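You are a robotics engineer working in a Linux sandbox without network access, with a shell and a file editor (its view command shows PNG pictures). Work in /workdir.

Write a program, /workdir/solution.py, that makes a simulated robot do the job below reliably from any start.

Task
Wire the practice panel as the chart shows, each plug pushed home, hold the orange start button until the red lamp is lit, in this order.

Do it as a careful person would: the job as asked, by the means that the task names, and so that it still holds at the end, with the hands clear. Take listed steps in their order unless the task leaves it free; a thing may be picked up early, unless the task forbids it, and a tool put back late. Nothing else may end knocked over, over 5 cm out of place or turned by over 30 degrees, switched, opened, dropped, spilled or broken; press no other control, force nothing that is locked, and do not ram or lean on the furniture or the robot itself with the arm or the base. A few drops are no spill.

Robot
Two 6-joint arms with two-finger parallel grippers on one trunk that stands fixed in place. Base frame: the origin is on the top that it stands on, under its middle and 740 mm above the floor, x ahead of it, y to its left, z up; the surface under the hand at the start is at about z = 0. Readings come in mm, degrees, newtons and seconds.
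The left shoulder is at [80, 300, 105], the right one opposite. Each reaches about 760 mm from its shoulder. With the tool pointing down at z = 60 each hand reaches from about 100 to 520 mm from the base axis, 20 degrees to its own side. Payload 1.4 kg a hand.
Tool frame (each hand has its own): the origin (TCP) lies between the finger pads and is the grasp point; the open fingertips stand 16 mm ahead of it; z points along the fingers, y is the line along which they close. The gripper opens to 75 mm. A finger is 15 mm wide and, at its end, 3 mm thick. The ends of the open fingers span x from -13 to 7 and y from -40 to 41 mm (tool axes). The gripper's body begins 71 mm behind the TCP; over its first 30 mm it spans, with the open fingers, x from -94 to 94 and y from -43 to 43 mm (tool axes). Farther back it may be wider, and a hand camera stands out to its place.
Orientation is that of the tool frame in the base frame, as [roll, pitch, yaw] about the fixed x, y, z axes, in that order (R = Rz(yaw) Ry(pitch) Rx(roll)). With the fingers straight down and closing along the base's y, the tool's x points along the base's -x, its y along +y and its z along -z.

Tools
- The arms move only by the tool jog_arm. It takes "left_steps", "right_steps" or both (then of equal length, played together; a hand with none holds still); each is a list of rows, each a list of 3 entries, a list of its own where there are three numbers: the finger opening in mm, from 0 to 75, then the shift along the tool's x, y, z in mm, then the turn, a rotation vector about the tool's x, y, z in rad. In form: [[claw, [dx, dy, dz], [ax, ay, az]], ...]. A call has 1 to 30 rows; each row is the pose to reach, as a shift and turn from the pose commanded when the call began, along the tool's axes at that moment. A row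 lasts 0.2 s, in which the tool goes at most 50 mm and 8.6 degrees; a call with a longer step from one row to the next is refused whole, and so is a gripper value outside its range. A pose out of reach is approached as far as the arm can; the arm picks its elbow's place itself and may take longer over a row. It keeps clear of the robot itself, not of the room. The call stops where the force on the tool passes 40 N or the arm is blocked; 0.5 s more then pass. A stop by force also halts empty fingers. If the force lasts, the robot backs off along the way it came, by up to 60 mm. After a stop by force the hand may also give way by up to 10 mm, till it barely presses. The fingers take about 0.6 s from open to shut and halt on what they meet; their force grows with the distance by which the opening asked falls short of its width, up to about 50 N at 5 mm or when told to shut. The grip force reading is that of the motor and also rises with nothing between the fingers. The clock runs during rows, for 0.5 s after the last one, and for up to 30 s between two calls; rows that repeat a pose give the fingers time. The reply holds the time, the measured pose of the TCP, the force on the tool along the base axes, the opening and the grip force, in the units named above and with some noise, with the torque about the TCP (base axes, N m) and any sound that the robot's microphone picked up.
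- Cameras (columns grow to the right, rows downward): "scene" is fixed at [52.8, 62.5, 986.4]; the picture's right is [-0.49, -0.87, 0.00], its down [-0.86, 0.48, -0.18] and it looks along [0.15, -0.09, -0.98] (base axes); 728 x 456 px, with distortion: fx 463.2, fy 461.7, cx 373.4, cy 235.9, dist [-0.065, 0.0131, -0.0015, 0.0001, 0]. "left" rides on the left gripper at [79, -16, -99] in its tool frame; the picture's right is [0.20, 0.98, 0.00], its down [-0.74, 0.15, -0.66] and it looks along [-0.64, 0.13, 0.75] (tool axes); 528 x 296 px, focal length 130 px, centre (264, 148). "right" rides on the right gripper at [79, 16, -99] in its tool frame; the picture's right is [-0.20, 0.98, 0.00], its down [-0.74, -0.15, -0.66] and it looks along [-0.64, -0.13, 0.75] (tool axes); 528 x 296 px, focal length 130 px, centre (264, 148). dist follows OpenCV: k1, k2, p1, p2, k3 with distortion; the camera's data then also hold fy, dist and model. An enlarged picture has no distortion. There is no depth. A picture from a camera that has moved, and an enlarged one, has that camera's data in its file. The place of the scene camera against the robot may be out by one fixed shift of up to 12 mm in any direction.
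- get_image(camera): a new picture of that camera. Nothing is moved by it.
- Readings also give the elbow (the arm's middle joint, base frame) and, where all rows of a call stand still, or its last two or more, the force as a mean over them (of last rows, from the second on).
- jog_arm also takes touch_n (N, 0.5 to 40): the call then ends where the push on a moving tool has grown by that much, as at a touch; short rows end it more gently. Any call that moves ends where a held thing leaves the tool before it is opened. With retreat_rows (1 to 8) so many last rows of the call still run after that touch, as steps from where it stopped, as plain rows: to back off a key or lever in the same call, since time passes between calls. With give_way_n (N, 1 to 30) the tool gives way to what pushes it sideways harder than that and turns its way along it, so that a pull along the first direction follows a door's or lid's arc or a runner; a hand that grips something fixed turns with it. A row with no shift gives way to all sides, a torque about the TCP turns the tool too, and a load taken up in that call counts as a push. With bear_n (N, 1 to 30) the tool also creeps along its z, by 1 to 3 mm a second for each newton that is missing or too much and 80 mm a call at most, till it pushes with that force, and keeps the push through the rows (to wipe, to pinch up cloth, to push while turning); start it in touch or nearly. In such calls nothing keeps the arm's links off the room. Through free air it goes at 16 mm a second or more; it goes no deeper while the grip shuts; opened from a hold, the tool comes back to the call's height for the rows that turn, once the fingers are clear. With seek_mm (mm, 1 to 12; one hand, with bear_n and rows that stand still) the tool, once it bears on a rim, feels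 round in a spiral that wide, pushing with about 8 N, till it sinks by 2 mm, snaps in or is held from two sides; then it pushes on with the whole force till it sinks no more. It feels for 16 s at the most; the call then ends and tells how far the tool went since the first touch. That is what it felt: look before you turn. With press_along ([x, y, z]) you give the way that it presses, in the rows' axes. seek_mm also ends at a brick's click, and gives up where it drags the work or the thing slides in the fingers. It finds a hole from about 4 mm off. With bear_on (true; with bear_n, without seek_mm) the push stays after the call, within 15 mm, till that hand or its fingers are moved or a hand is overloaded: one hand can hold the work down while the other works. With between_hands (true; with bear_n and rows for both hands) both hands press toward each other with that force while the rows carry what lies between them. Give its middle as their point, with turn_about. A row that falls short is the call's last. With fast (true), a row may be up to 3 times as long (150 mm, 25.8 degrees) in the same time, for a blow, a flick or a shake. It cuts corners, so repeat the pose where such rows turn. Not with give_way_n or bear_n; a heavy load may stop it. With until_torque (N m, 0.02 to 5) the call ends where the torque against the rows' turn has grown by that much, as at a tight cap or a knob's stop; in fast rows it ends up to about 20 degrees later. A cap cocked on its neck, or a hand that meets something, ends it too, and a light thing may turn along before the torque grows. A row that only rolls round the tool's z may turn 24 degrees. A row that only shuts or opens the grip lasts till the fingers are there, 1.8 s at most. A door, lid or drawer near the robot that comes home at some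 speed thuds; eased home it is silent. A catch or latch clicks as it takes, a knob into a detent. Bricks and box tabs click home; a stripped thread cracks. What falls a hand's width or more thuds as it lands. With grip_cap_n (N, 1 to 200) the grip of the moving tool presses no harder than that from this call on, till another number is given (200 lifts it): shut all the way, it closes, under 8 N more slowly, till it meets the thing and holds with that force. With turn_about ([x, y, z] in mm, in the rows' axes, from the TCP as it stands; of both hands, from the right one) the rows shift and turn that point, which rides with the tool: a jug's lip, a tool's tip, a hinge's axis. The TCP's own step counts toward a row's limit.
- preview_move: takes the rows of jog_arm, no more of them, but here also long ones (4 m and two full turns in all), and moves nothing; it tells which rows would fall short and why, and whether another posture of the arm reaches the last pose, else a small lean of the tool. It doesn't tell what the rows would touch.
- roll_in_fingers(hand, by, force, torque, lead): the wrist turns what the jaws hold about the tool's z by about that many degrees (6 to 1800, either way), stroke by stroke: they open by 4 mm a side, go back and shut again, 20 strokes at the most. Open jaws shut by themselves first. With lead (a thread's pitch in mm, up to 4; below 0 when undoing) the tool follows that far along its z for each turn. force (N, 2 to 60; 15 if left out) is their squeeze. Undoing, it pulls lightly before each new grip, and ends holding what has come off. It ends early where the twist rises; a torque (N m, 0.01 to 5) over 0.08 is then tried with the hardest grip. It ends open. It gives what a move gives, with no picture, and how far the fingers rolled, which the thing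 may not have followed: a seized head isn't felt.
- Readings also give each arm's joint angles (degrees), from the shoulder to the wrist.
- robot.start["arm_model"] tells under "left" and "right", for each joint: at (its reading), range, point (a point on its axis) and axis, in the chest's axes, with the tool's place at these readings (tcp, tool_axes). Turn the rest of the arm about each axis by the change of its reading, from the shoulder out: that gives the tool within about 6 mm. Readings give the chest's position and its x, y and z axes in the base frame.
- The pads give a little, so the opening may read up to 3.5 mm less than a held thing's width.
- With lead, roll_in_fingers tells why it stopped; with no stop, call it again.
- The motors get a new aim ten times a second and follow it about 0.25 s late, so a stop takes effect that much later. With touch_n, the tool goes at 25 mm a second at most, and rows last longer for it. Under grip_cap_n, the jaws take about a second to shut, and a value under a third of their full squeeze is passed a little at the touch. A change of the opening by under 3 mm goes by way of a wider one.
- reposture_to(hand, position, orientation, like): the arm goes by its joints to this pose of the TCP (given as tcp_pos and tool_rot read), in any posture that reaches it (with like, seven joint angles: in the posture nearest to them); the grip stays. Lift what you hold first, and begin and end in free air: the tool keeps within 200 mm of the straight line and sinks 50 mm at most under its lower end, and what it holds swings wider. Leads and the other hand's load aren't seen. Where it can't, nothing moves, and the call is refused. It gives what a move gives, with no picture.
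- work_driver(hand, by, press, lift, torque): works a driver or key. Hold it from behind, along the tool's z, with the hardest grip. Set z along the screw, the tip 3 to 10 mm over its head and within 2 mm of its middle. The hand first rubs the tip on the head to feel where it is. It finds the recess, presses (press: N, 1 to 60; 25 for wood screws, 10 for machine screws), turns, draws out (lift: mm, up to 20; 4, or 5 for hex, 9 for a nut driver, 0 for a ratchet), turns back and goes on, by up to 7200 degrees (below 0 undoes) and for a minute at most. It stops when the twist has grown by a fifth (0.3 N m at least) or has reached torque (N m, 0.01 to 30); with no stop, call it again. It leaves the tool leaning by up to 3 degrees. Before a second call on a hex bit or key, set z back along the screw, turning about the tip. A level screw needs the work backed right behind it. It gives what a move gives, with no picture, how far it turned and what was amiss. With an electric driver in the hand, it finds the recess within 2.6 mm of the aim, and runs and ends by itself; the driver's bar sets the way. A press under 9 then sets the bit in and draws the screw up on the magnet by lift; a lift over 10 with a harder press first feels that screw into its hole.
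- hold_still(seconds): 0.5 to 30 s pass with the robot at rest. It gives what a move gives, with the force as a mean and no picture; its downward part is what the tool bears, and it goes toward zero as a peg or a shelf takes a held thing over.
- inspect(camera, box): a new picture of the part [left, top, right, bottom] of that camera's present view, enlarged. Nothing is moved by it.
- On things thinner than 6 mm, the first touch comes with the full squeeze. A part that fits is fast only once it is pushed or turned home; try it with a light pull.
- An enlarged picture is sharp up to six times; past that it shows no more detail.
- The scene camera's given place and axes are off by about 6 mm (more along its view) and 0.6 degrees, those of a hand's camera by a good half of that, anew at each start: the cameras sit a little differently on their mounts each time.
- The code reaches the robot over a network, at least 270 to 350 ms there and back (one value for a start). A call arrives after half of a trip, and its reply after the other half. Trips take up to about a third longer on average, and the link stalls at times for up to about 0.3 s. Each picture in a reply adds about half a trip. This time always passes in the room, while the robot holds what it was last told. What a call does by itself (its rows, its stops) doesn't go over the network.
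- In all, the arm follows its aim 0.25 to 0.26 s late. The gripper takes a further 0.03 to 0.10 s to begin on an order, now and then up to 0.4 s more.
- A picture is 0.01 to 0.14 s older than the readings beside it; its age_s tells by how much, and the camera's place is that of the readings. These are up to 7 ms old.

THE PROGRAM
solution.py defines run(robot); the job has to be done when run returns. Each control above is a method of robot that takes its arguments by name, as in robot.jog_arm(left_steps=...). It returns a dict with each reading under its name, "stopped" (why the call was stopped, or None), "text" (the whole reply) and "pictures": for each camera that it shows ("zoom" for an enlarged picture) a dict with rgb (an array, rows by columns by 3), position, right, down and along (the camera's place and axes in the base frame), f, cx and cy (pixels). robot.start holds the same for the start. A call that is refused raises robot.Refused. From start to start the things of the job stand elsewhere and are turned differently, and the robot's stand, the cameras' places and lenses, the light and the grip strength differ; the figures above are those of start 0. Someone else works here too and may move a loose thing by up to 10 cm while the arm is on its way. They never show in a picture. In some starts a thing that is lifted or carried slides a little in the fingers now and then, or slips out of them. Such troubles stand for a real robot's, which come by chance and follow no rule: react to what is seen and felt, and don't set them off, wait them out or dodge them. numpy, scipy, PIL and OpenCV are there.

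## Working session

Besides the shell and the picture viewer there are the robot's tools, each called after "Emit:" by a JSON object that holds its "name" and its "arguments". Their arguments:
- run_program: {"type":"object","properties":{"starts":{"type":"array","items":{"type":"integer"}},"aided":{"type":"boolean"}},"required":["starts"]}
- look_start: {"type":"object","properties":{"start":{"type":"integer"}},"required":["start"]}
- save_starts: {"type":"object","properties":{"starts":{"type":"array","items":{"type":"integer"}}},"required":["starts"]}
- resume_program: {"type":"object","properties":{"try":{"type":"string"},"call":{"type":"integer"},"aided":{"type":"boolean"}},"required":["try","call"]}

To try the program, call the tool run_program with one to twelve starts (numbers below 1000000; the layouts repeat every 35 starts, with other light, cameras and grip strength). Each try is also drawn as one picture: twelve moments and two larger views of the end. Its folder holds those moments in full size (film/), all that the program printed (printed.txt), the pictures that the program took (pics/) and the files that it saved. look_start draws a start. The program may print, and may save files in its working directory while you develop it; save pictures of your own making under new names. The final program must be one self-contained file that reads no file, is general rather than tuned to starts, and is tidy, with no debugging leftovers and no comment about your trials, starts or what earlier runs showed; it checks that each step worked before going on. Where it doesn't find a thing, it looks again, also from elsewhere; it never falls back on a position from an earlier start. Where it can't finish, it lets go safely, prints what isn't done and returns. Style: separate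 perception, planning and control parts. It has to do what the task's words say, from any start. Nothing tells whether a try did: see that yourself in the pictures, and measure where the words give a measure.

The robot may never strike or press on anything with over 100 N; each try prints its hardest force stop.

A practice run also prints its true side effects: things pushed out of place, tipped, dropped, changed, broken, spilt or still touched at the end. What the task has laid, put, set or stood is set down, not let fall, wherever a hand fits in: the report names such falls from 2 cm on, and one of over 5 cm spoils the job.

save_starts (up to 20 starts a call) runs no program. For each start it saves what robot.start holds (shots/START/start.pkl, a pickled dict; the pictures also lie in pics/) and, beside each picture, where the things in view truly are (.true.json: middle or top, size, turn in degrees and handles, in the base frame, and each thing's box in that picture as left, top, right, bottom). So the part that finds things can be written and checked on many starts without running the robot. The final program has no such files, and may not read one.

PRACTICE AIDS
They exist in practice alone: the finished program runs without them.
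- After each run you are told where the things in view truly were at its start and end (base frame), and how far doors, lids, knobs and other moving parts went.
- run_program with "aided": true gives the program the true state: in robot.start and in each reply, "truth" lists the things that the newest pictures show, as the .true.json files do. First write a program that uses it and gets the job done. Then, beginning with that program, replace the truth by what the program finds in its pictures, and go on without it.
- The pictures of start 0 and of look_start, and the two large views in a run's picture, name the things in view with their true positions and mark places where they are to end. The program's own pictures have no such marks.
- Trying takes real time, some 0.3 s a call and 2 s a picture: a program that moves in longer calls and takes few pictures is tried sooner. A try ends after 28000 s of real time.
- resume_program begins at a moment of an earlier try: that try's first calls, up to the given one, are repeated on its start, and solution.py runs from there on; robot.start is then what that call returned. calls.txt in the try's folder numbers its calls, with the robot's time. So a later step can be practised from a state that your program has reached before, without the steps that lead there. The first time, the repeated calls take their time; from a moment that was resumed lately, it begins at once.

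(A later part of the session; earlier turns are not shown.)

View /workdir/dev/sheet0.png

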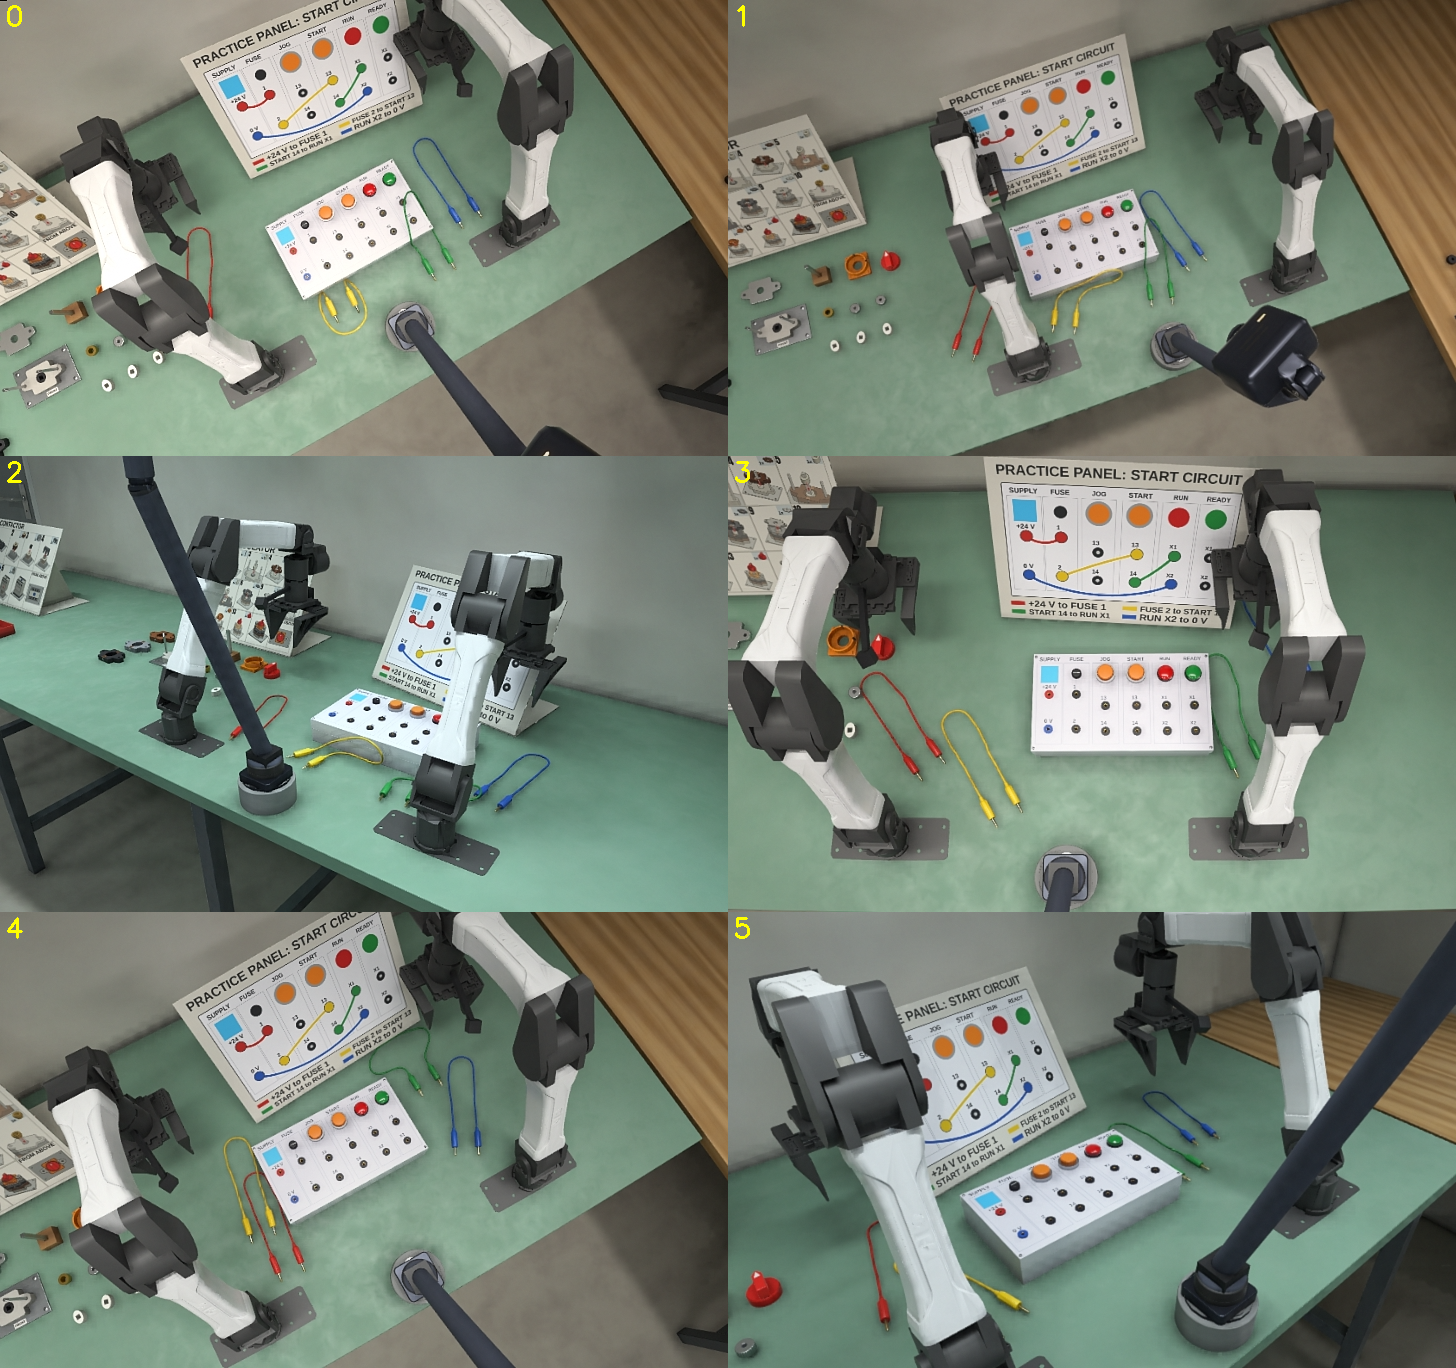

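View /workdir/dev/sheet1.png

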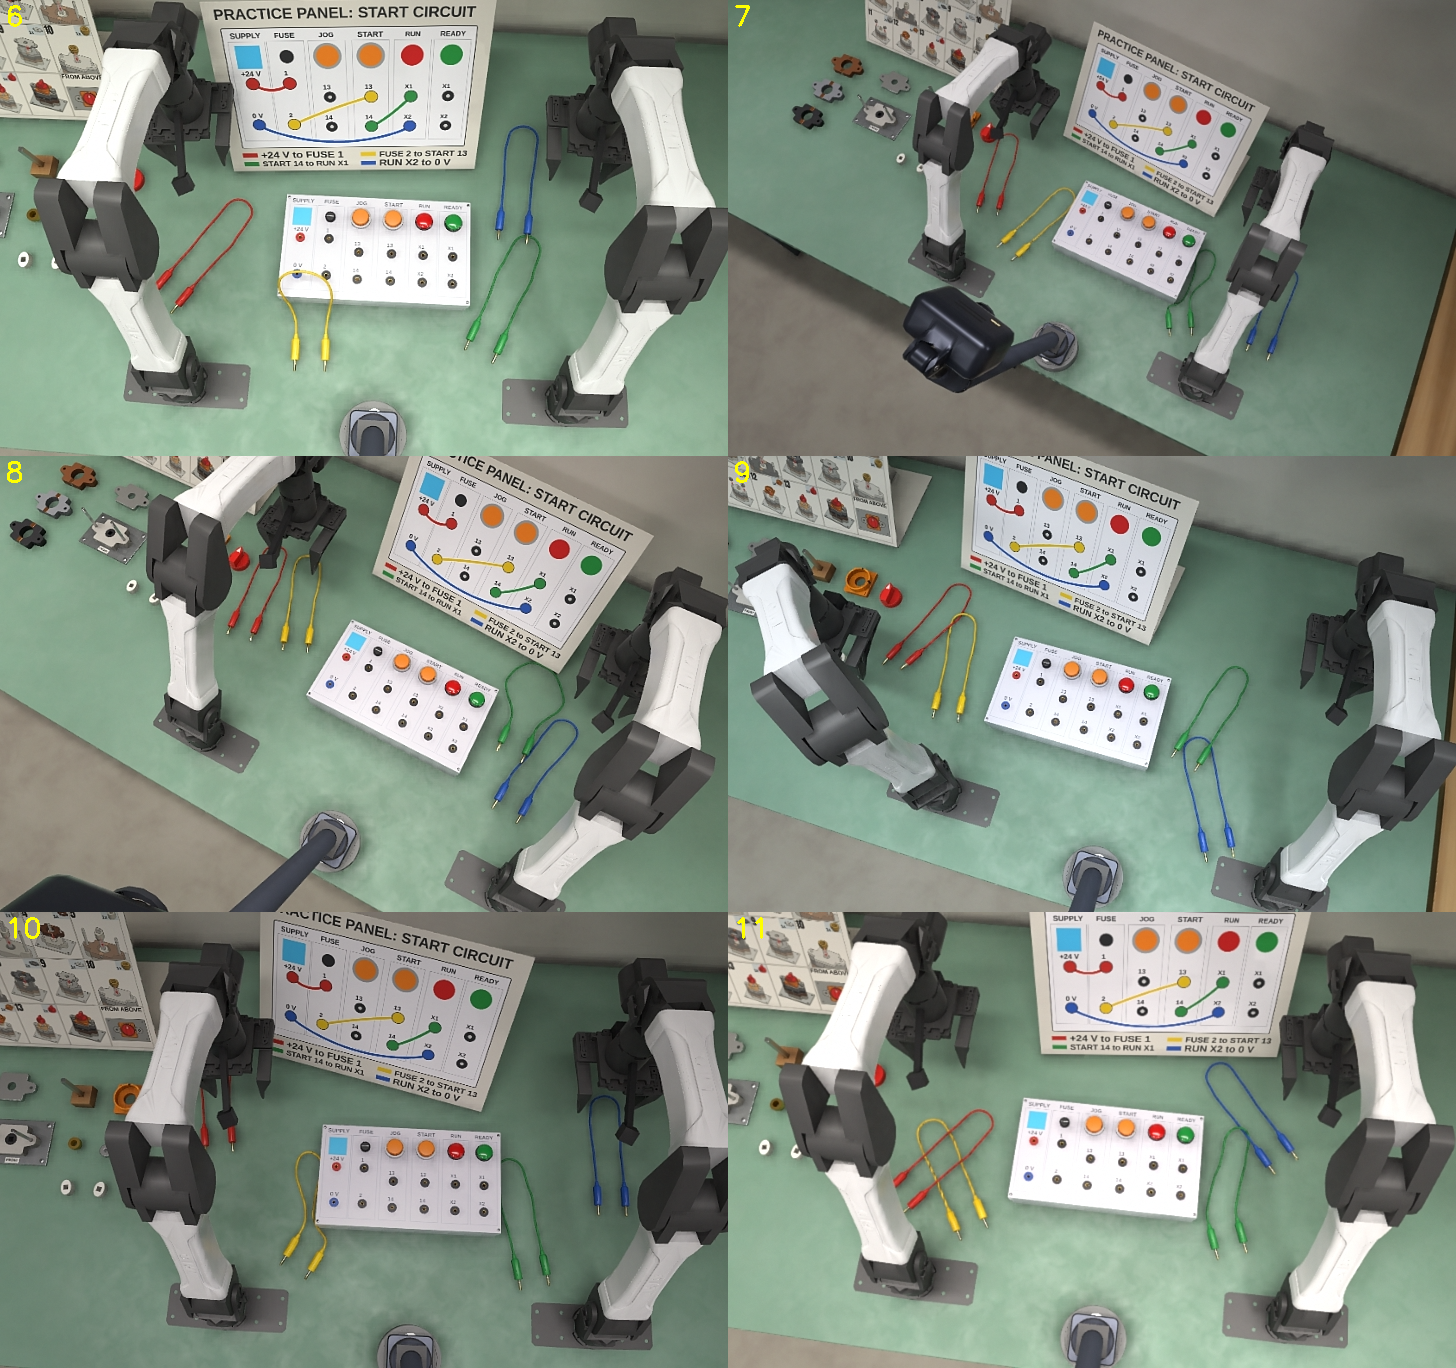

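View /workdir/dev/sheet2.png

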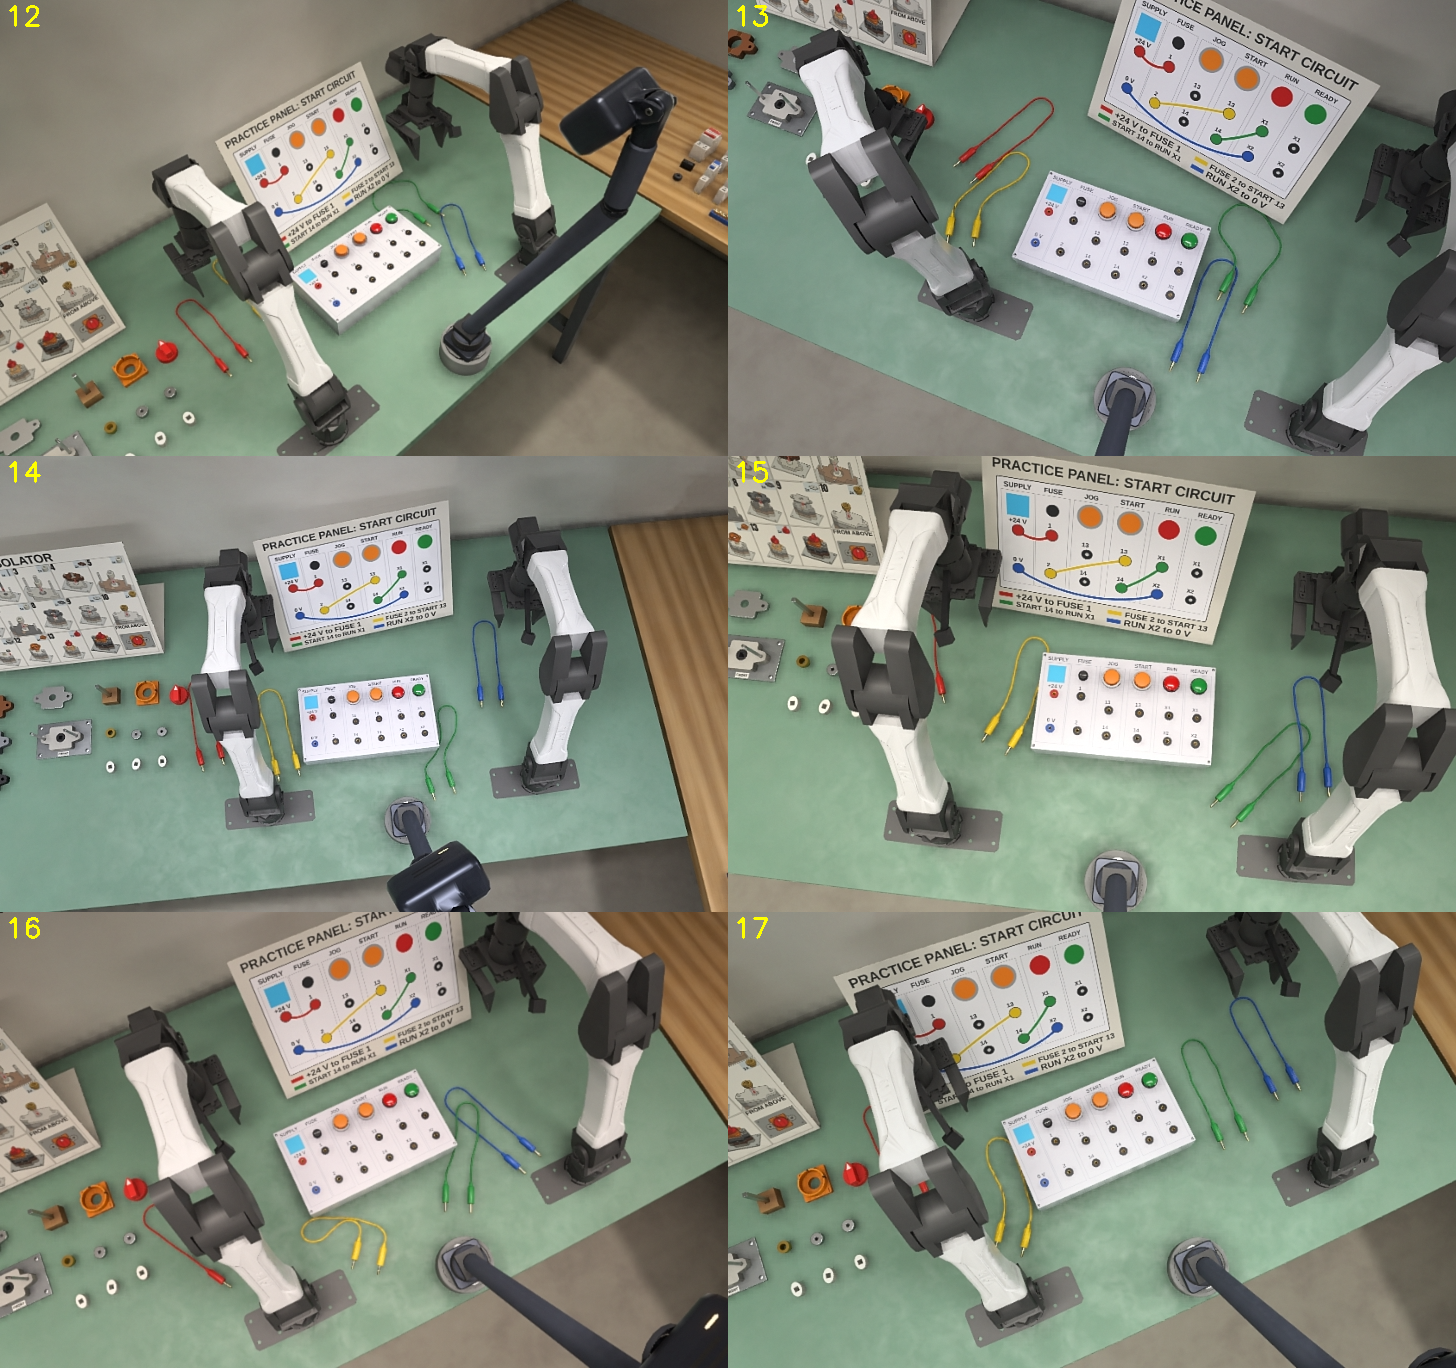

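View /workdir/dev/sheet3.png

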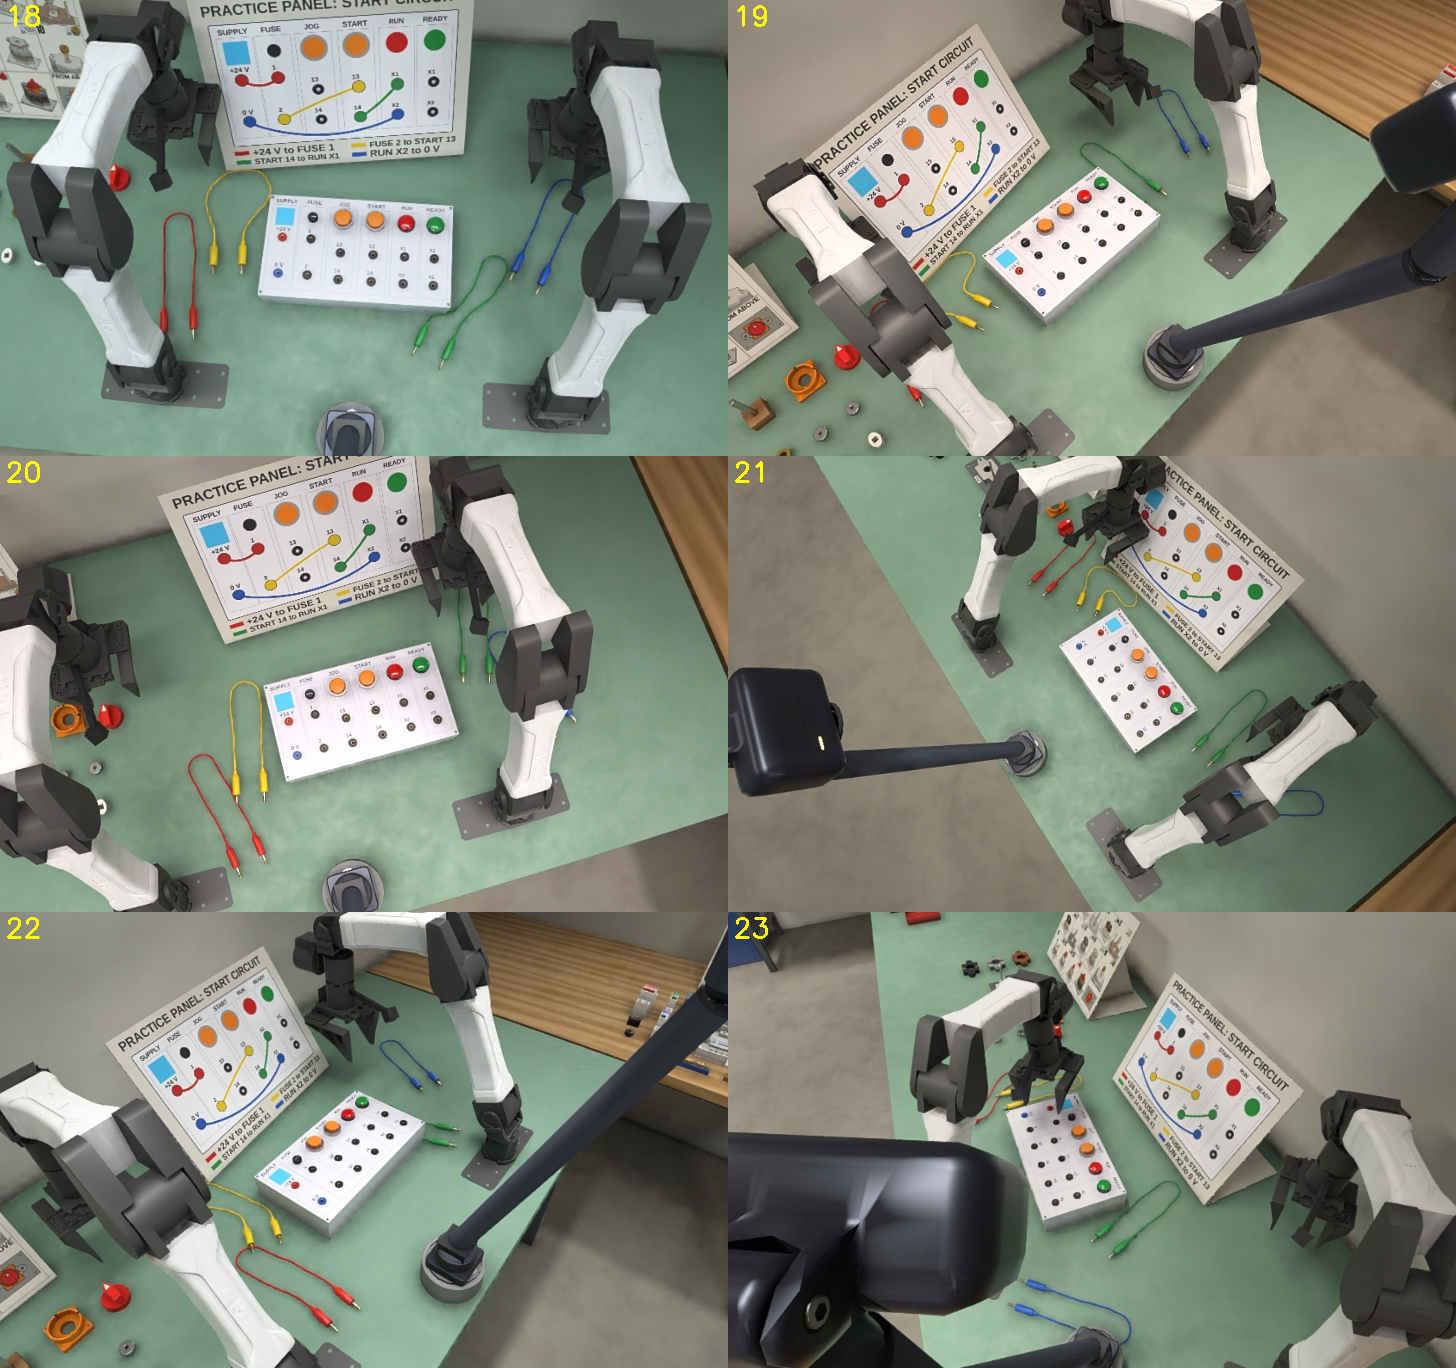

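View /workdir/dev/sheet4.png

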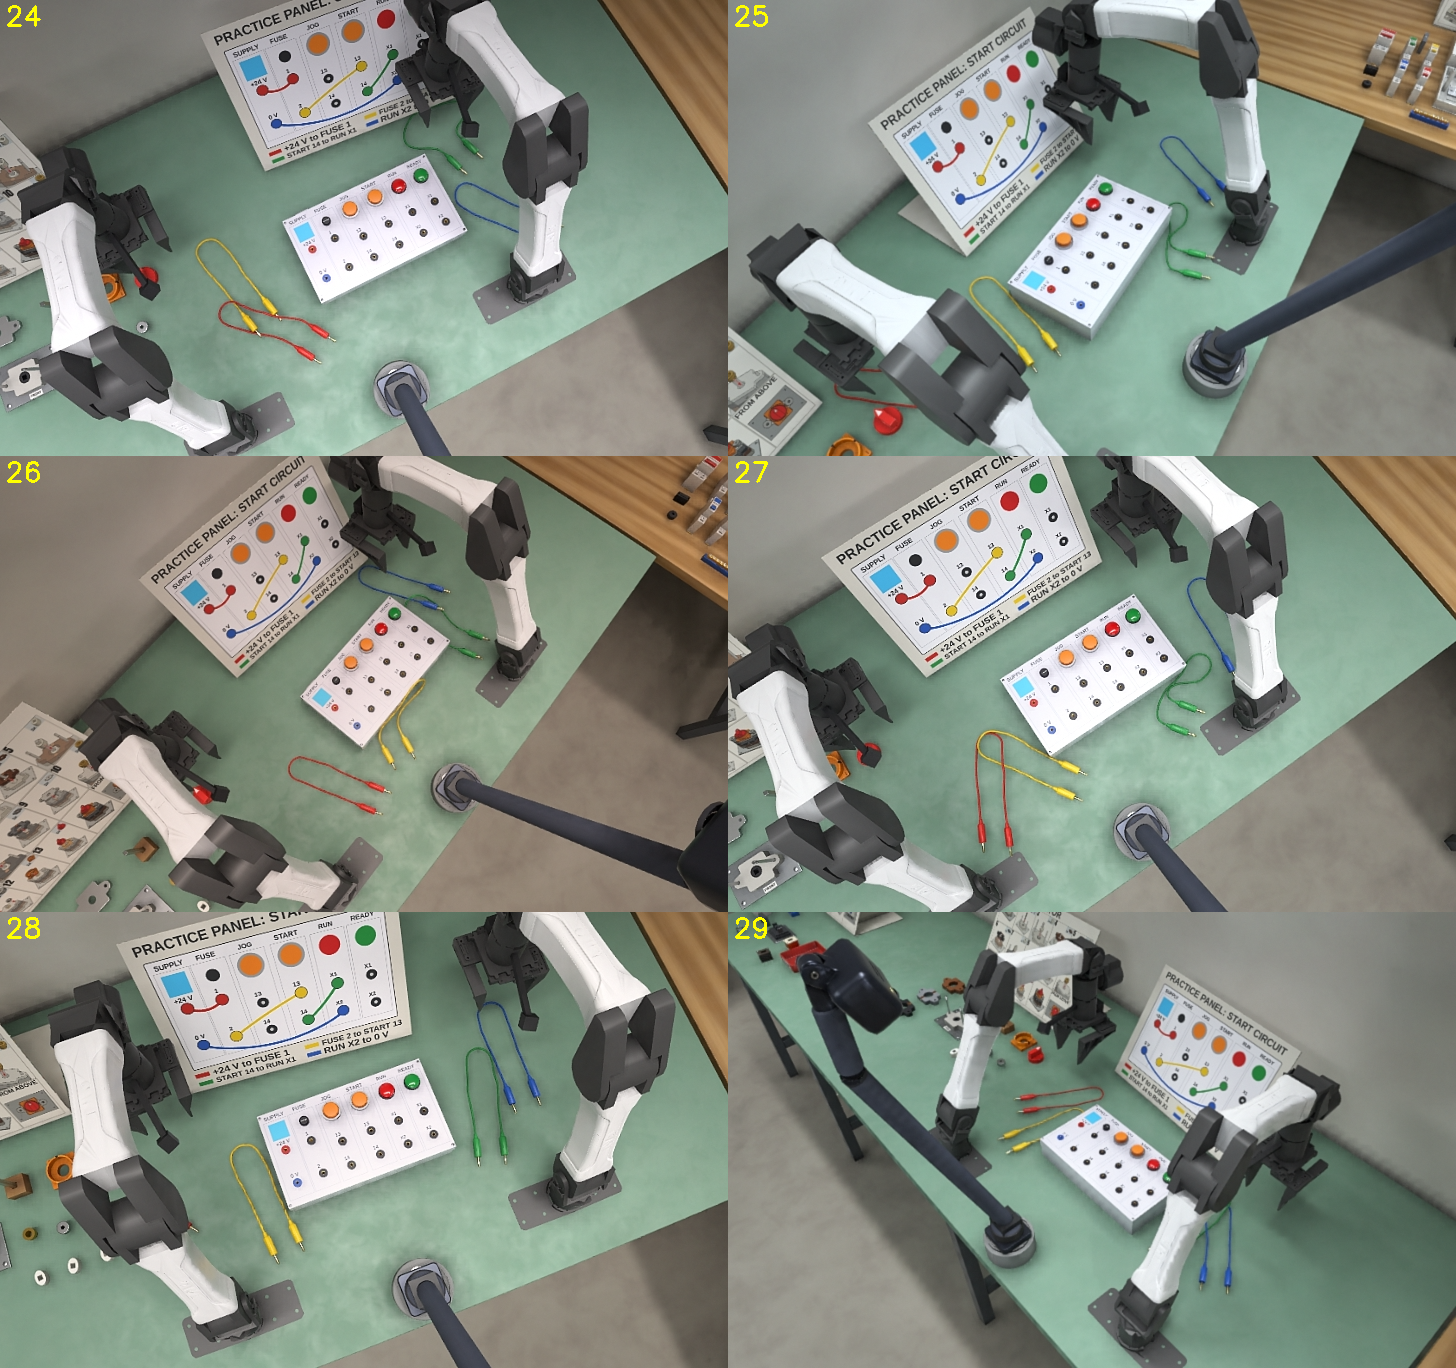

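View /workdir/dev/sheet5.png

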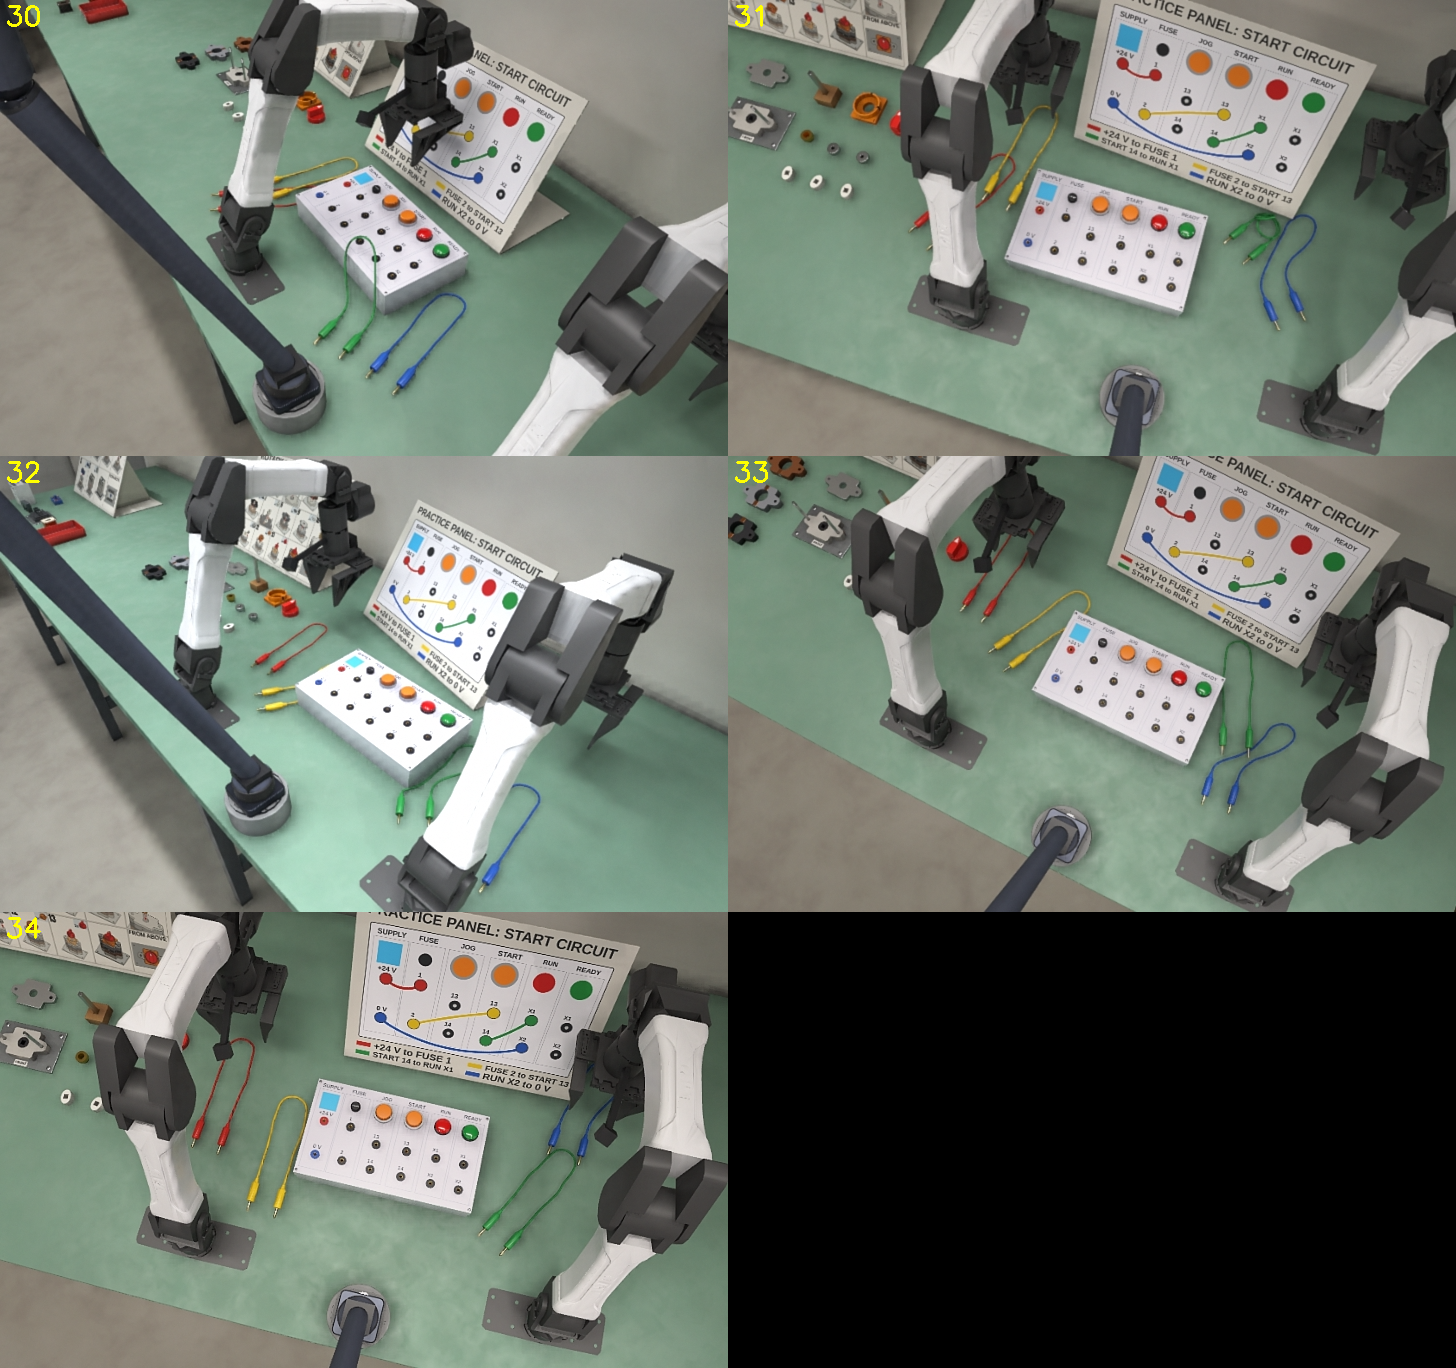

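```bash
cd /workdir; cat > dev/tab.py <<'E'
import json,pickle,numpy as np
names=set()
for s in range(35):
    th={}
    for c in ['scene','left','right']:
        d=json.load(open(f'shots/{s}/pics/000_{c}.true.json'))
        for t in d['things']:
            th[(t['name'],tuple(t['centre']))]=t; names.add(t['name'])
    st=pickle.load(open(f'shots/{s}/start.pkl','rb'))
    p=st['pictures']['scene']
    out=f"{s:2d} cam{np.round(p['position']).astype(int).tolist()} f{p['f']:.0f} "
    for (n,c),t in th.items():
        if n=='orange start button': out+=f"btn{[int(x) for x in c]} "
        if n=='red run lamp': out+=f"lamp{[int(x) for x in c]}@{t['yaw']:.0f} "
        if n=='wiring chart': out+=f"chart{[int(x) for x in c[:2]]}@{t['yaw']:.0f} "
    out+='\n    '
    for (n,c),t in th.items():
        if 'plug' in n: out+=f"{n[0].upper()}({c[0]:.0f},{c[1]:.0f},{c[2]:.0f})@{t['yaw']:.0f}"+(f"t{t['tilt']}" if t['tilt']!=90 else '')+" "
    print(out)
print(names)
E
python3 dev/tab.py
```

```text
 0 cam[53, 62, 986] f463 btn[283, -15, 62] lamp[283, -65, 58]@-90 chart[525, -73]@-94 
    R(214,358,6)@-116 Y(103,123,6)@-93 Y(100,75,6)@-93 G(80,-97,6)@-90 G(79,-145,6)@-90 B(147,-204,6)@-88 B(148,-252,6)@-88 
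 1 cam[-152, 233, 1312] f593 btn[333, 85, 62] lamp[333, 35, 58]@-90 chart[566, 97]@-86 
    R(161,450,6)@-123 R(135,410,6)@-123 Y(141,229,6)@-114 Y(122,185,6)@-114 G(126,5,6)@-103 G(115,-42,6)@-103 B(175,-94,6)@-77 B(186,-141,6)@-77 
 2 cam[-611, -626, 636] f593 btn[333, -115, 62] lamp[333, -165, 58]@-90 
    R(126,206,6)@-71 Y(136,43,6)@-117 Y(125,-1,6)@-103 G(120,-167,6)@-79 G(129,-214,6)@-79 B(207,-311,6)@-98 B(201,-358,6)@-98 
 3 cam[19, -74, 1004] f593 btn[333, -115, 62] lamp[333, -165, 58]@-90 
    R(177,267,6)@-51 R(207,230,6)@-51 Y(101,132,6)@-59 Y(126,91,6)@-59 G(184,-279,6)@-69 G(202,-324,6)@-69 B(342,-379,6)@-69 B(359,-424,6)@-69 
 4 cam[49, 66, 950] f478 btn[333, -15, 62] lamp[333, -65, 58]@-90 
    R(142,228,6)@-95 R(138,180,6)@-95 Y(235,243,6)@-99 Y(228,196,6)@-99 G(336,-198,6)@-90 G(335,-246,6)@-90 B(190,-202,6)@-118 B(167,-244,6)@-118 
 5 cam[-289, 420, 600] f565 btn[333, -15, 62] lamp[333, -65, 58]@-90 
    R(262,329,6)@-104 Y(177,187,6)@-73 G(244,-183,6)@-88 G(246,-231,6)@-88 B(310,-279,6)@-102 B(300,-326,6)@-102 
 6 cam[31, -8, 974] f593 btn[333, -15, 62] lamp[333, -65, 58]@-90 
    R(218,366,6)@-124 R(191,326,6)@-124 Y(115,130,6)@-88 Y(117,82,6)@-88 G(160,-150,6)@-114 G(140,-194,6)@-114 B(348,-196,6)@-97 B(344,-244,6)@-96 
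 7 cam[-179, -213, 1279] f593 btn[333, -65, 62] lamp[333, -115, 58]@-90 
    R(227,321,6)@-73 R(241,275,6)@-73 Y(171,220,6)@-107 Y(157,175,6)@-107 G(154,-198,6)@-62 G(177,-241,6)@-62 B(198,-370,6)@-89 B(199,-418,6)@-89 
 8 cam[-12, -86, 933] f522 btn[333, -15, 62] lamp[333, -65, 58]@-90 
    R(272,378,6)@-79 R(281,331,6)@-79 Y(292,269,6)@-67 Y(310,225,6)@-67 G(305,-186,6)@-90 G(305,-234,6)@-90 B(206,-223,6)@-95 B(202,-271,6)@-95 
 9 cam[17, -18, 991] f542 btn[333, 85, 62] lamp[333, 35, 58]@-90 
    R(283,494,6)@-110 R(282,453,6)@-117 Y(211,371,6)@-81 Y(217,324,6)@-79 G(263,-86,6)@-107 G(249,-132,6)@-107 B(100,-171,6)@-65 B(120,-214,6)@-65 
10 cam[55, 51, 1014] f593 btn[333, -15, 62] lamp[333, -65, 58]@-90 
    R(342,372,6)@-79 R(351,325,6)@-79 Y(157,206,6)@-117 Y(136,163,6)@-117 G(139,-177,6)@-79 G(148,-224,6)@-79 B(270,-317,6)@-89 B(271,-365,6)@-89 
11 cam[43, -24, 984] f593 btn[333, -15, 62] lamp[333, -65, 58]@-90 
    R(207,365,6)@-127t89 R(179,326,6)@-128t89 Y(150,248,6)@-58 Y(175,207,6)@-59 G(168,-177,6)@-71 G(183,-223,6)@-71 B(316,-256,6)@-51 B(346,-294,6)@-52 
12 cam[-326, 542, 1060] f593 btn[333, -15, 62] lamp[333, -65, 58]@-90 
    R(293,377,6)@-89 R(294,329,6)@-89 Y(347,248,6)@-88 Y(349,201,6)@-88 G(311,-195,6)@-89 G(311,-243,6)@-89 B(153,-159,6)@-117 B(131,-202,6)@-117 
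13 cam[-24, 27, 998] f573 btn[283, 85, 62] lamp[283, 35, 58]@-90 
    R(303,434,6)@-115 R(283,390,6)@-115 Y(163,397,6)@-75 Y(175,350,6)@-75 G(239,-97,6)@-99 G(232,-145,6)@-99 B(96,-57,6)@-92 B(94,-105,6)@-92 
14 cam[-104, 77, 1330] f593 btn[283, 35, 62] lamp[283, -15, 58]@-90 
    R(186,448,6)@-78 R(197,401,6)@-78 Y(144,277,6)@-80 Y(152,230,6)@-80 G(63,-63,6)@-80 G(72,-111,6)@-80 B(264,-209,6)@-94 B(260,-257,6)@-94 
15 cam[39, 23, 1016] f593 btn[333, -15, 62] lamp[333, -65, 58]@-90 
    R(279,385,6)@-68 R(297,340,6)@-68 Y(233,243,6)@-113 Y(214,199,6)@-113 G(155,-167,6)@-130 G(124,-203,6)@-130 B(184,-304,6)@-91t89 B(195,-351,6)@-86 
16 cam[29, 168, 991] f529 btn[333, 35, 62] lamp[333, -15, 58]@-90 chart[536, -53]@-90 
    R(172,410,6)@-60 Y(104,169,6)@-129 Y(74,131,6)@-129 G(125,-31,6)@-119 G(101,-73,6)@-119 B(123,-184,6)@-70 B(139,-229,6)@-70 
17 cam[47, 156, 1015] f558 btn[333, 35, 62] lamp[333, -15, 58]@-90 chart[540, 143]@-94 
    R(318,435,6)@-86 R(321,387,6)@-86 Y(189,295,6)@-126 Y(161,256,6)@-126 G(196,-144,6)@-93 G(193,-192,6)@-93 B(239,-279,6)@-91 B(239,-327,6)@-91 
18 cam[-3, -36, 963] f593 btn[333, -15, 62] lamp[333, -65, 58]@-90 
    R(146,315,6)@-80 R(154,268,6)@-80 Y(263,251,6)@-84 Y(268,203,6)@-84 G(152,-96,6)@-113 G(134,-141,6)@-112 B(285,-252,6)@-114 B(265,-296,6)@-114 
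19 cam[-120, 292, 886] f521 btn[333, -65, 62] lamp[333, -115, 58]@-90 
    R(261,346,6)@-97 Y(297,200,6)@-71 Y(312,155,6)@-71 G(269,-216,6)@-90 G(268,-264,6)@-90 B(296,-391,6)@-117 B(273,-434,6)@-117 
20 cam[74, -48, 1005] f568 btn[333, -115, 62] lamp[333, -165, 58]@-90 
    R(94,182,6)@-80 R(103,135,6)@-80 Y(213,153,6)@-99 Y(206,106,6)@-99 G(318,-292,6)@-106 G(305,-338,6)@-106 B(192,-450,6)@-68 
21 cam[60, -211, 1025] f453 btn[333, -15, 62] lamp[333, -65, 58]@-90 chart[549, 129]@-83 
    R(255,365,6)@-74 R(268,319,6)@-74 Y(312,245,6)@-53 Y(341,207,6)@-53 G(339,-202,6)@-81 G(347,-249,6)@-81 B(339,-337,6)@-124 B(312,-377,6)@-124 
22 cam[-141, 415, 734] f513 btn[333, -115, 62] lamp[333, -165, 58]@-90 
    R(112,179,6)@-96 R(107,132,6)@-96 Y(307,143,6)@-122 Y(282,102,6)@-122 G(159,-254,6)@-71 G(175,-299,6)@-71 B(302,-380,6)@-117 B(281,-423,6)@-117 
23 cam[-158, -86, 814] f452 btn[366, 178, 62] lamp[331, 143, 58]@-135 chart[577, 15]@-131 
    R(385,526,6)@-126 R(357,488,6)@-126 Y(483,460,6)@-132 Y(451,424,6)@-132 G(223,85,6)@-112 G(205,40,6)@-112 B(79,158,6)@-175 B(31,153,6)@-175 
24 cam[86, 4, 998] f518 btn[333, -115, 62] lamp[333, -165, 58]@-90 
    R(126,124,6)@-59 R(151,83,6)@-59 Y(223,197,6)@-76 Y(235,150,6)@-76 G(331,-299,6)@-72 G(346,-345,6)@-72 
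25 cam[-25, 401, 858] f539 btn[333, -115, 62] lamp[333, -165, 58]@-90 
    R(332,285,6)@-67 R(351,240,6)@-67 Y(270,146,6)@-112 Y(252,101,6)@-112 G(101,-154,6)@-75 G(113,-200,6)@-75 B(164,-336,6)@-121 B(139,-378,6)@-121 
26 cam[94, 126, 953] f444 btn[333, -115, 62] lamp[333, -165, 58]@-90 
    R(106,145,6)@-73 R(120,99,6)@-73 Y(143,38,6)@-113 Y(125,-6,6)@-113 G(147,-264,6)@-74 G(160,-310,6)@-74 B(287,-303,6)@-71 B(302,-348,6)@-71 
27 cam[66, 36, 980] f520 btn[333, -115, 62] lamp[333, -165, 58]@-90 
    R(149,245,6)@-116 R(116,207,6)@-114 Y(125,70,6)@-58 Y(160,36,6)@-59 G(104,-172,6)@-56 G(131,-211,6)@-56 B(154,-320,6)@-99 
28 cam[54, 62, 1008] f571 btn[333, -15, 62] lamp[333, -65, 58]@-90 
    R(245,341,6)@-50 Y(150,215,6)@-84 Y(155,167,6)@-84 G(183,-181,6)@-107 G(169,-227,6)@-107 B(251,-277,6)@-93 B(248,-325,6)@-93 
29 cam[-291, -608, 1018] f593 btn[333, -15, 62] lamp[333, -65, 58]@-90 
    R(280,336,6)@-118 R(257,294,6)@-118 Y(172,255,6)@-100 Y(164,208,6)@-100 B(232,-305,6)@-56 B(262,-343,6)@-53 
30 cam[-145, -443, 759] f593 btn[333, 185, 62] lamp[333, 135, 58]@-90 chart[538, 279]@-87 
    R(104,494,6)@-114 R(84,451,6)@-114 Y(193,480,6)@-93 Y(190,432,6)@-93t89 G(100,80,6)@-68 G(118,36,6)@-68 B(134,-16,6)@-69 B(151,-61,6)@-69 
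31 cam[-66, 32, 976] f587 btn[283, 85, 62] lamp[283, 35, 58]@-90 chart[494, 12]@-96 
    R(179,437,6)@-117 Y(277,342,6)@-98t89 Y(270,295,6)@-98 G(319,-96,6)@-124 G(292,-136,6)@-124 B(197,-190,6)@-54 B(225,-228,6)@-54 
32 cam[-209, -454, 668] f482 btn[333, -15, 62] lamp[333, -65, 58]@-90 
    R(223,326,6)@-78 R(233,279,6)@-78 Y(173,228,6)@-117 Y(152,185,6)@-117 G(158,-160,6)@-53 G(187,-198,6)@-53 B(162,-330,6)@-82 
33 cam[32, -50, 942] f519 btn[333, -15, 62] lamp[333, -65, 58]@-90 
    R(312,371,6)@-92 R(310,323,6)@-92 Y(260,269,6)@-115 Y(239,226,6)@-115 G(275,-185,6)@-70 G(292,-230,6)@-70 B(179,-193,6)@-83 B(184,-241,6)@-83 
34 cam[22, -24, 1000] f593 btn[333, -15, 62] lamp[333, -65, 58]@-90 
    R(234,353,6)@-92 R(233,305,6)@-92 Y(149,226,6)@-91 Y(149,178,6)@-91 G(195,-178,6)@-120 G(171,-220,6)@-120 B(367,-263,6)@-101 B(361,-316,6)@-96 
{'white cam', 'red pointer knob', 'yellow plug', 'green plug', 'orange jog button', 'yellow lead', 'orange start button', 'green lead', 'red run lamp', 'blue lead', 'orange collar', 'steel thumb nut', 'wiring chart', 'red lead', 'red plug', 'blue plug'}
```

```bash
cd /workdir; cat > solution.py <<'E'
import os, sys, time, pickle, json, numpy as np
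def run(robot):
    print(os.getcwd(), os.listdir('.'), os.path.exists('/workdir/dev'), __file__, sys.version)
    print([a for a in dir(robot) if not a.startswith('_')])
    for t in robot.start.get('truth', []): print(t)
    t0=time.time()
    r = robot.inspect(camera='scene', box=[270,185,480,315])
    print(r['text'], time.time()-t0, {k:(v if k!='rgb' else v.shape) for k,v in r['pictures']['zoom'].items()})
    print(list(r.keys()))
    r = robot.inspect(camera='scene', box=[260,300,380,380])
    r = robot.inspect(camera='scene', box=[200,0,500,180])
    r = robot.inspect(camera='left', box=[176,100,352,200])
    print(r['text'], {k:(v if k!='rgb' else v.shape) for k,v in r['pictures']['zoom'].items()})
    r = robot.inspect(camera='left', box=[100,0,396,296])
    print(r['text'], {k:(v if k!='rgb' else v.shape) for k,v in r['pictures']['zoom'].items()})
    r = robot.inspect(camera='left', box=[0,0,528,296])
    print(r['text'], {k:(v if k!='rgb' else v.shape) for k,v in r['pictures']['zoom'].items()})
    t0=time.time()
    r = robot.jog_arm(left_steps=[[40,[0,0,-40],[0,0,0]],[40,[0,0,-80],[0,0,0]]])
    print(r['text'], list(r['pictures'].keys()), time.time()-t0)
    r = robot.preview_move(left_steps=[[40,[100,-200,-40],[0,0.7,0]]])
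    print(r['text'], list(r.keys()))
    r = robot.reposture_to(hand='left', position=[300,150,200], orientation=[180,0,180])
    print(r['text'], list(r.keys()))
    r = robot.get_image(camera='left')
    print(r['text'], list(r.keys()))
    for t in r.get('truth', []): print(t)
    r = robot.hold_still(seconds=1)
    print(r['text'])
E
```

```text
(no output)
```

Emit:
{"name": "run_program", "arguments": {"starts": [6], "aided": true}}

```text
start 6: the program crashed; ended at 5 s after 9 calls; force stops 0; side effects: none; picture: runs/003_start6/film.png
truly, at the start (base frame, mm): red lead middle [304.0, 280.0, 3.0]; red plug middle [218.0, 366.0, 6.0], turned -124.0 degrees; red plug middle [191.0, 326.0, 6.0], turned -124.0 degrees; yellow lead middle [198.0, 112.0, 61.0]; yellow plug middle [115.0, 130.0, 6.0], turned -88.0 degrees; yellow plug middle [117.0, 82.0, 6.0], turned -88.0 degrees; green lead middle [259.0, -220.0, 3.0]; green plug middle [160.0, -150.0, 6.0], turned -114.0 degrees; green plug middle [140.0, -194.0, 6.0], turned -114.0 degrees; blue lead middle [464.0, -234.0, 3.0]; blue plug middle [348.0, -196.0, 6.0], turned -97.0 degrees; blue plug middle [344.0, -244.0, 6.0], turned -96.0 degrees; orange start button middle [333.0, -15.0, 62.0], slid to -0.0 (shut 0.0, open 4.0); red run lamp middle [333.0, -65.0, 58.0], turned -90.0 degrees; red pointer knob middle [400.0, 445.0, 16.0], turned -90.0 degrees; steel thumb nut middle [315.0, 485.0, 7.0], turned -90.0 degrees
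truly, at the end (base frame, mm): red lead middle [304.0, 280.0, 3.0]; red plug middle [218.0, 366.0, 6.0], turned -124.0 degrees; red plug middle [191.0, 326.0, 6.0], turned -124.0 degrees; yellow lead middle [198.0, 112.0, 61.0]; yellow plug middle [115.0, 130.0, 6.0], turned -88.0 degrees; yellow plug middle [117.0, 82.0, 6.0], turned -88.0 degrees; green lead middle [259.0, -220.0, 3.0]; green plug middle [160.0, -150.0, 6.0], turned -114.0 degrees; green plug middle [140.0, -194.0, 6.0], turned -114.0 degrees; blue lead middle [464.0, -234.0, 3.0]; blue plug middle [348.0, -196.0, 6.0], turned -97.0 degrees; blue plug middle [344.0, -244.0, 6.0], turned -96.0 degrees; orange start button middle [333.0, -15.0, 62.0], slid to -0.0 (shut 0.0, open 4.0); red run lamp middle [333.0, -65.0, 58.0], turned -90.0 degrees; red pointer knob middle [400.0, 445.0, 16.0], turned -90.0 degrees; steel thumb nut middle [315.0, 485.0, 7.0], turned -90.0 degrees
truly, parts that move: orange start button slides from 0 (shut) to 4 (open) mm: -0 at the start, -0 to -0 on the way, -0 at the end
 0.6487]), 'along': array([ 0.6358,  0.1287, -0.761 ]), 'f': 383.9, 'cx': 264.0, 'cy': 142.1, 'age_s': 0.108, 'rgb': (296, 528, 3)}
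1.00 times; it has an f, cx and cy of its own {'position': array([319.8, 278.9, 216.1]), 'right': array([-0.2068,  0.9783, -0.0073]), 'down': array([0.7436, 0.1621, 0.6487]), 'along': array([ 0.6358,  0.1287, -0.761 ]), 'f': 129.7, 'cx': 264.0, 'cy': 148.0, 'age_s': 0.116, 'rgb': (296, 528, 3)}
1.00 times; it has an f, cx and cy of its own {'position': array([319.8, 278.9, 216.1]), 'right': array([-0.2068,  0.9783, -0.0073]), 'down': array([0.7436, 0.1621, 0.6487]), 'along': array([ 0.6358,  0.1287, -0.761 ]), 'f': 129.7, 'cx': 264.0, 'cy': 148.0, 'age_s': 0.107, 'rgb': (296, 528, 3)}
time: 3.9
left_tcp_pos: [397.7, 295.8, 153.1]
left_tool_rot: [-179.3, 0.5, -179.7]
left_contact_force: [-2.3, 0.0, -2.1]
left_torque: [-0.03, -0.07, 0.01]
left_finger_gap: 39.7
left_grasp_force: 0.0
left_joint angles: [0.3, 25.2, 0.0, 67.2, 87.1, 89.4, 0.7]
left_elbow: [192.2, 300.5, 344.3]
left hand out of reach, approached as far as the arm can: row 1 (row 1: joint 4 at its end (1 is at the shoulder); short by 4.0 mm and 0.0 degrees)
right_tcp_pos: [398.1, -294.8, 121.0]
right_tool_rot: [179.2, -1.4, -179.0]
right_contact_force: [0.3, 0.0, 0.0]
right_torque: [-0.02, 0.02, -0.04]
right_finger_gap: 75.2
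right_grasp_force: 0.1
right_joint angles: [0.5, 26.1, 0.0, 73.5, 81.7, 89.2, -0.4]
right_elbow: [196.6, -301.8, 341.4]
left joints allow a turn about the tool's z of: [120.0, -120.0]
chest position: [-0.1, 0.1, 104.9]
chest axes: [[1.0, 0.0, 0.0], [0.0, 1.0, 0.0], [0.0, 0.0, 1.0]] [] 1.2857019901275635
left hand would fall short: row 1 (row 1: joint 4 at its end (1 is at the shoulder); short by 225.0 mm and 40.0 degrees; no clear posture reaches the last pose from here) ['stopped', 'text', 'left hand would fall short', 'truth', 'pictures']
Traceback (most recent call last):
  File "solution.py", line 23, in run
    r = robot.reposture_to(hand='left', position=[300,150,200], orientation=[180,0,180])
Refused: it found no way there; nothing moved
```

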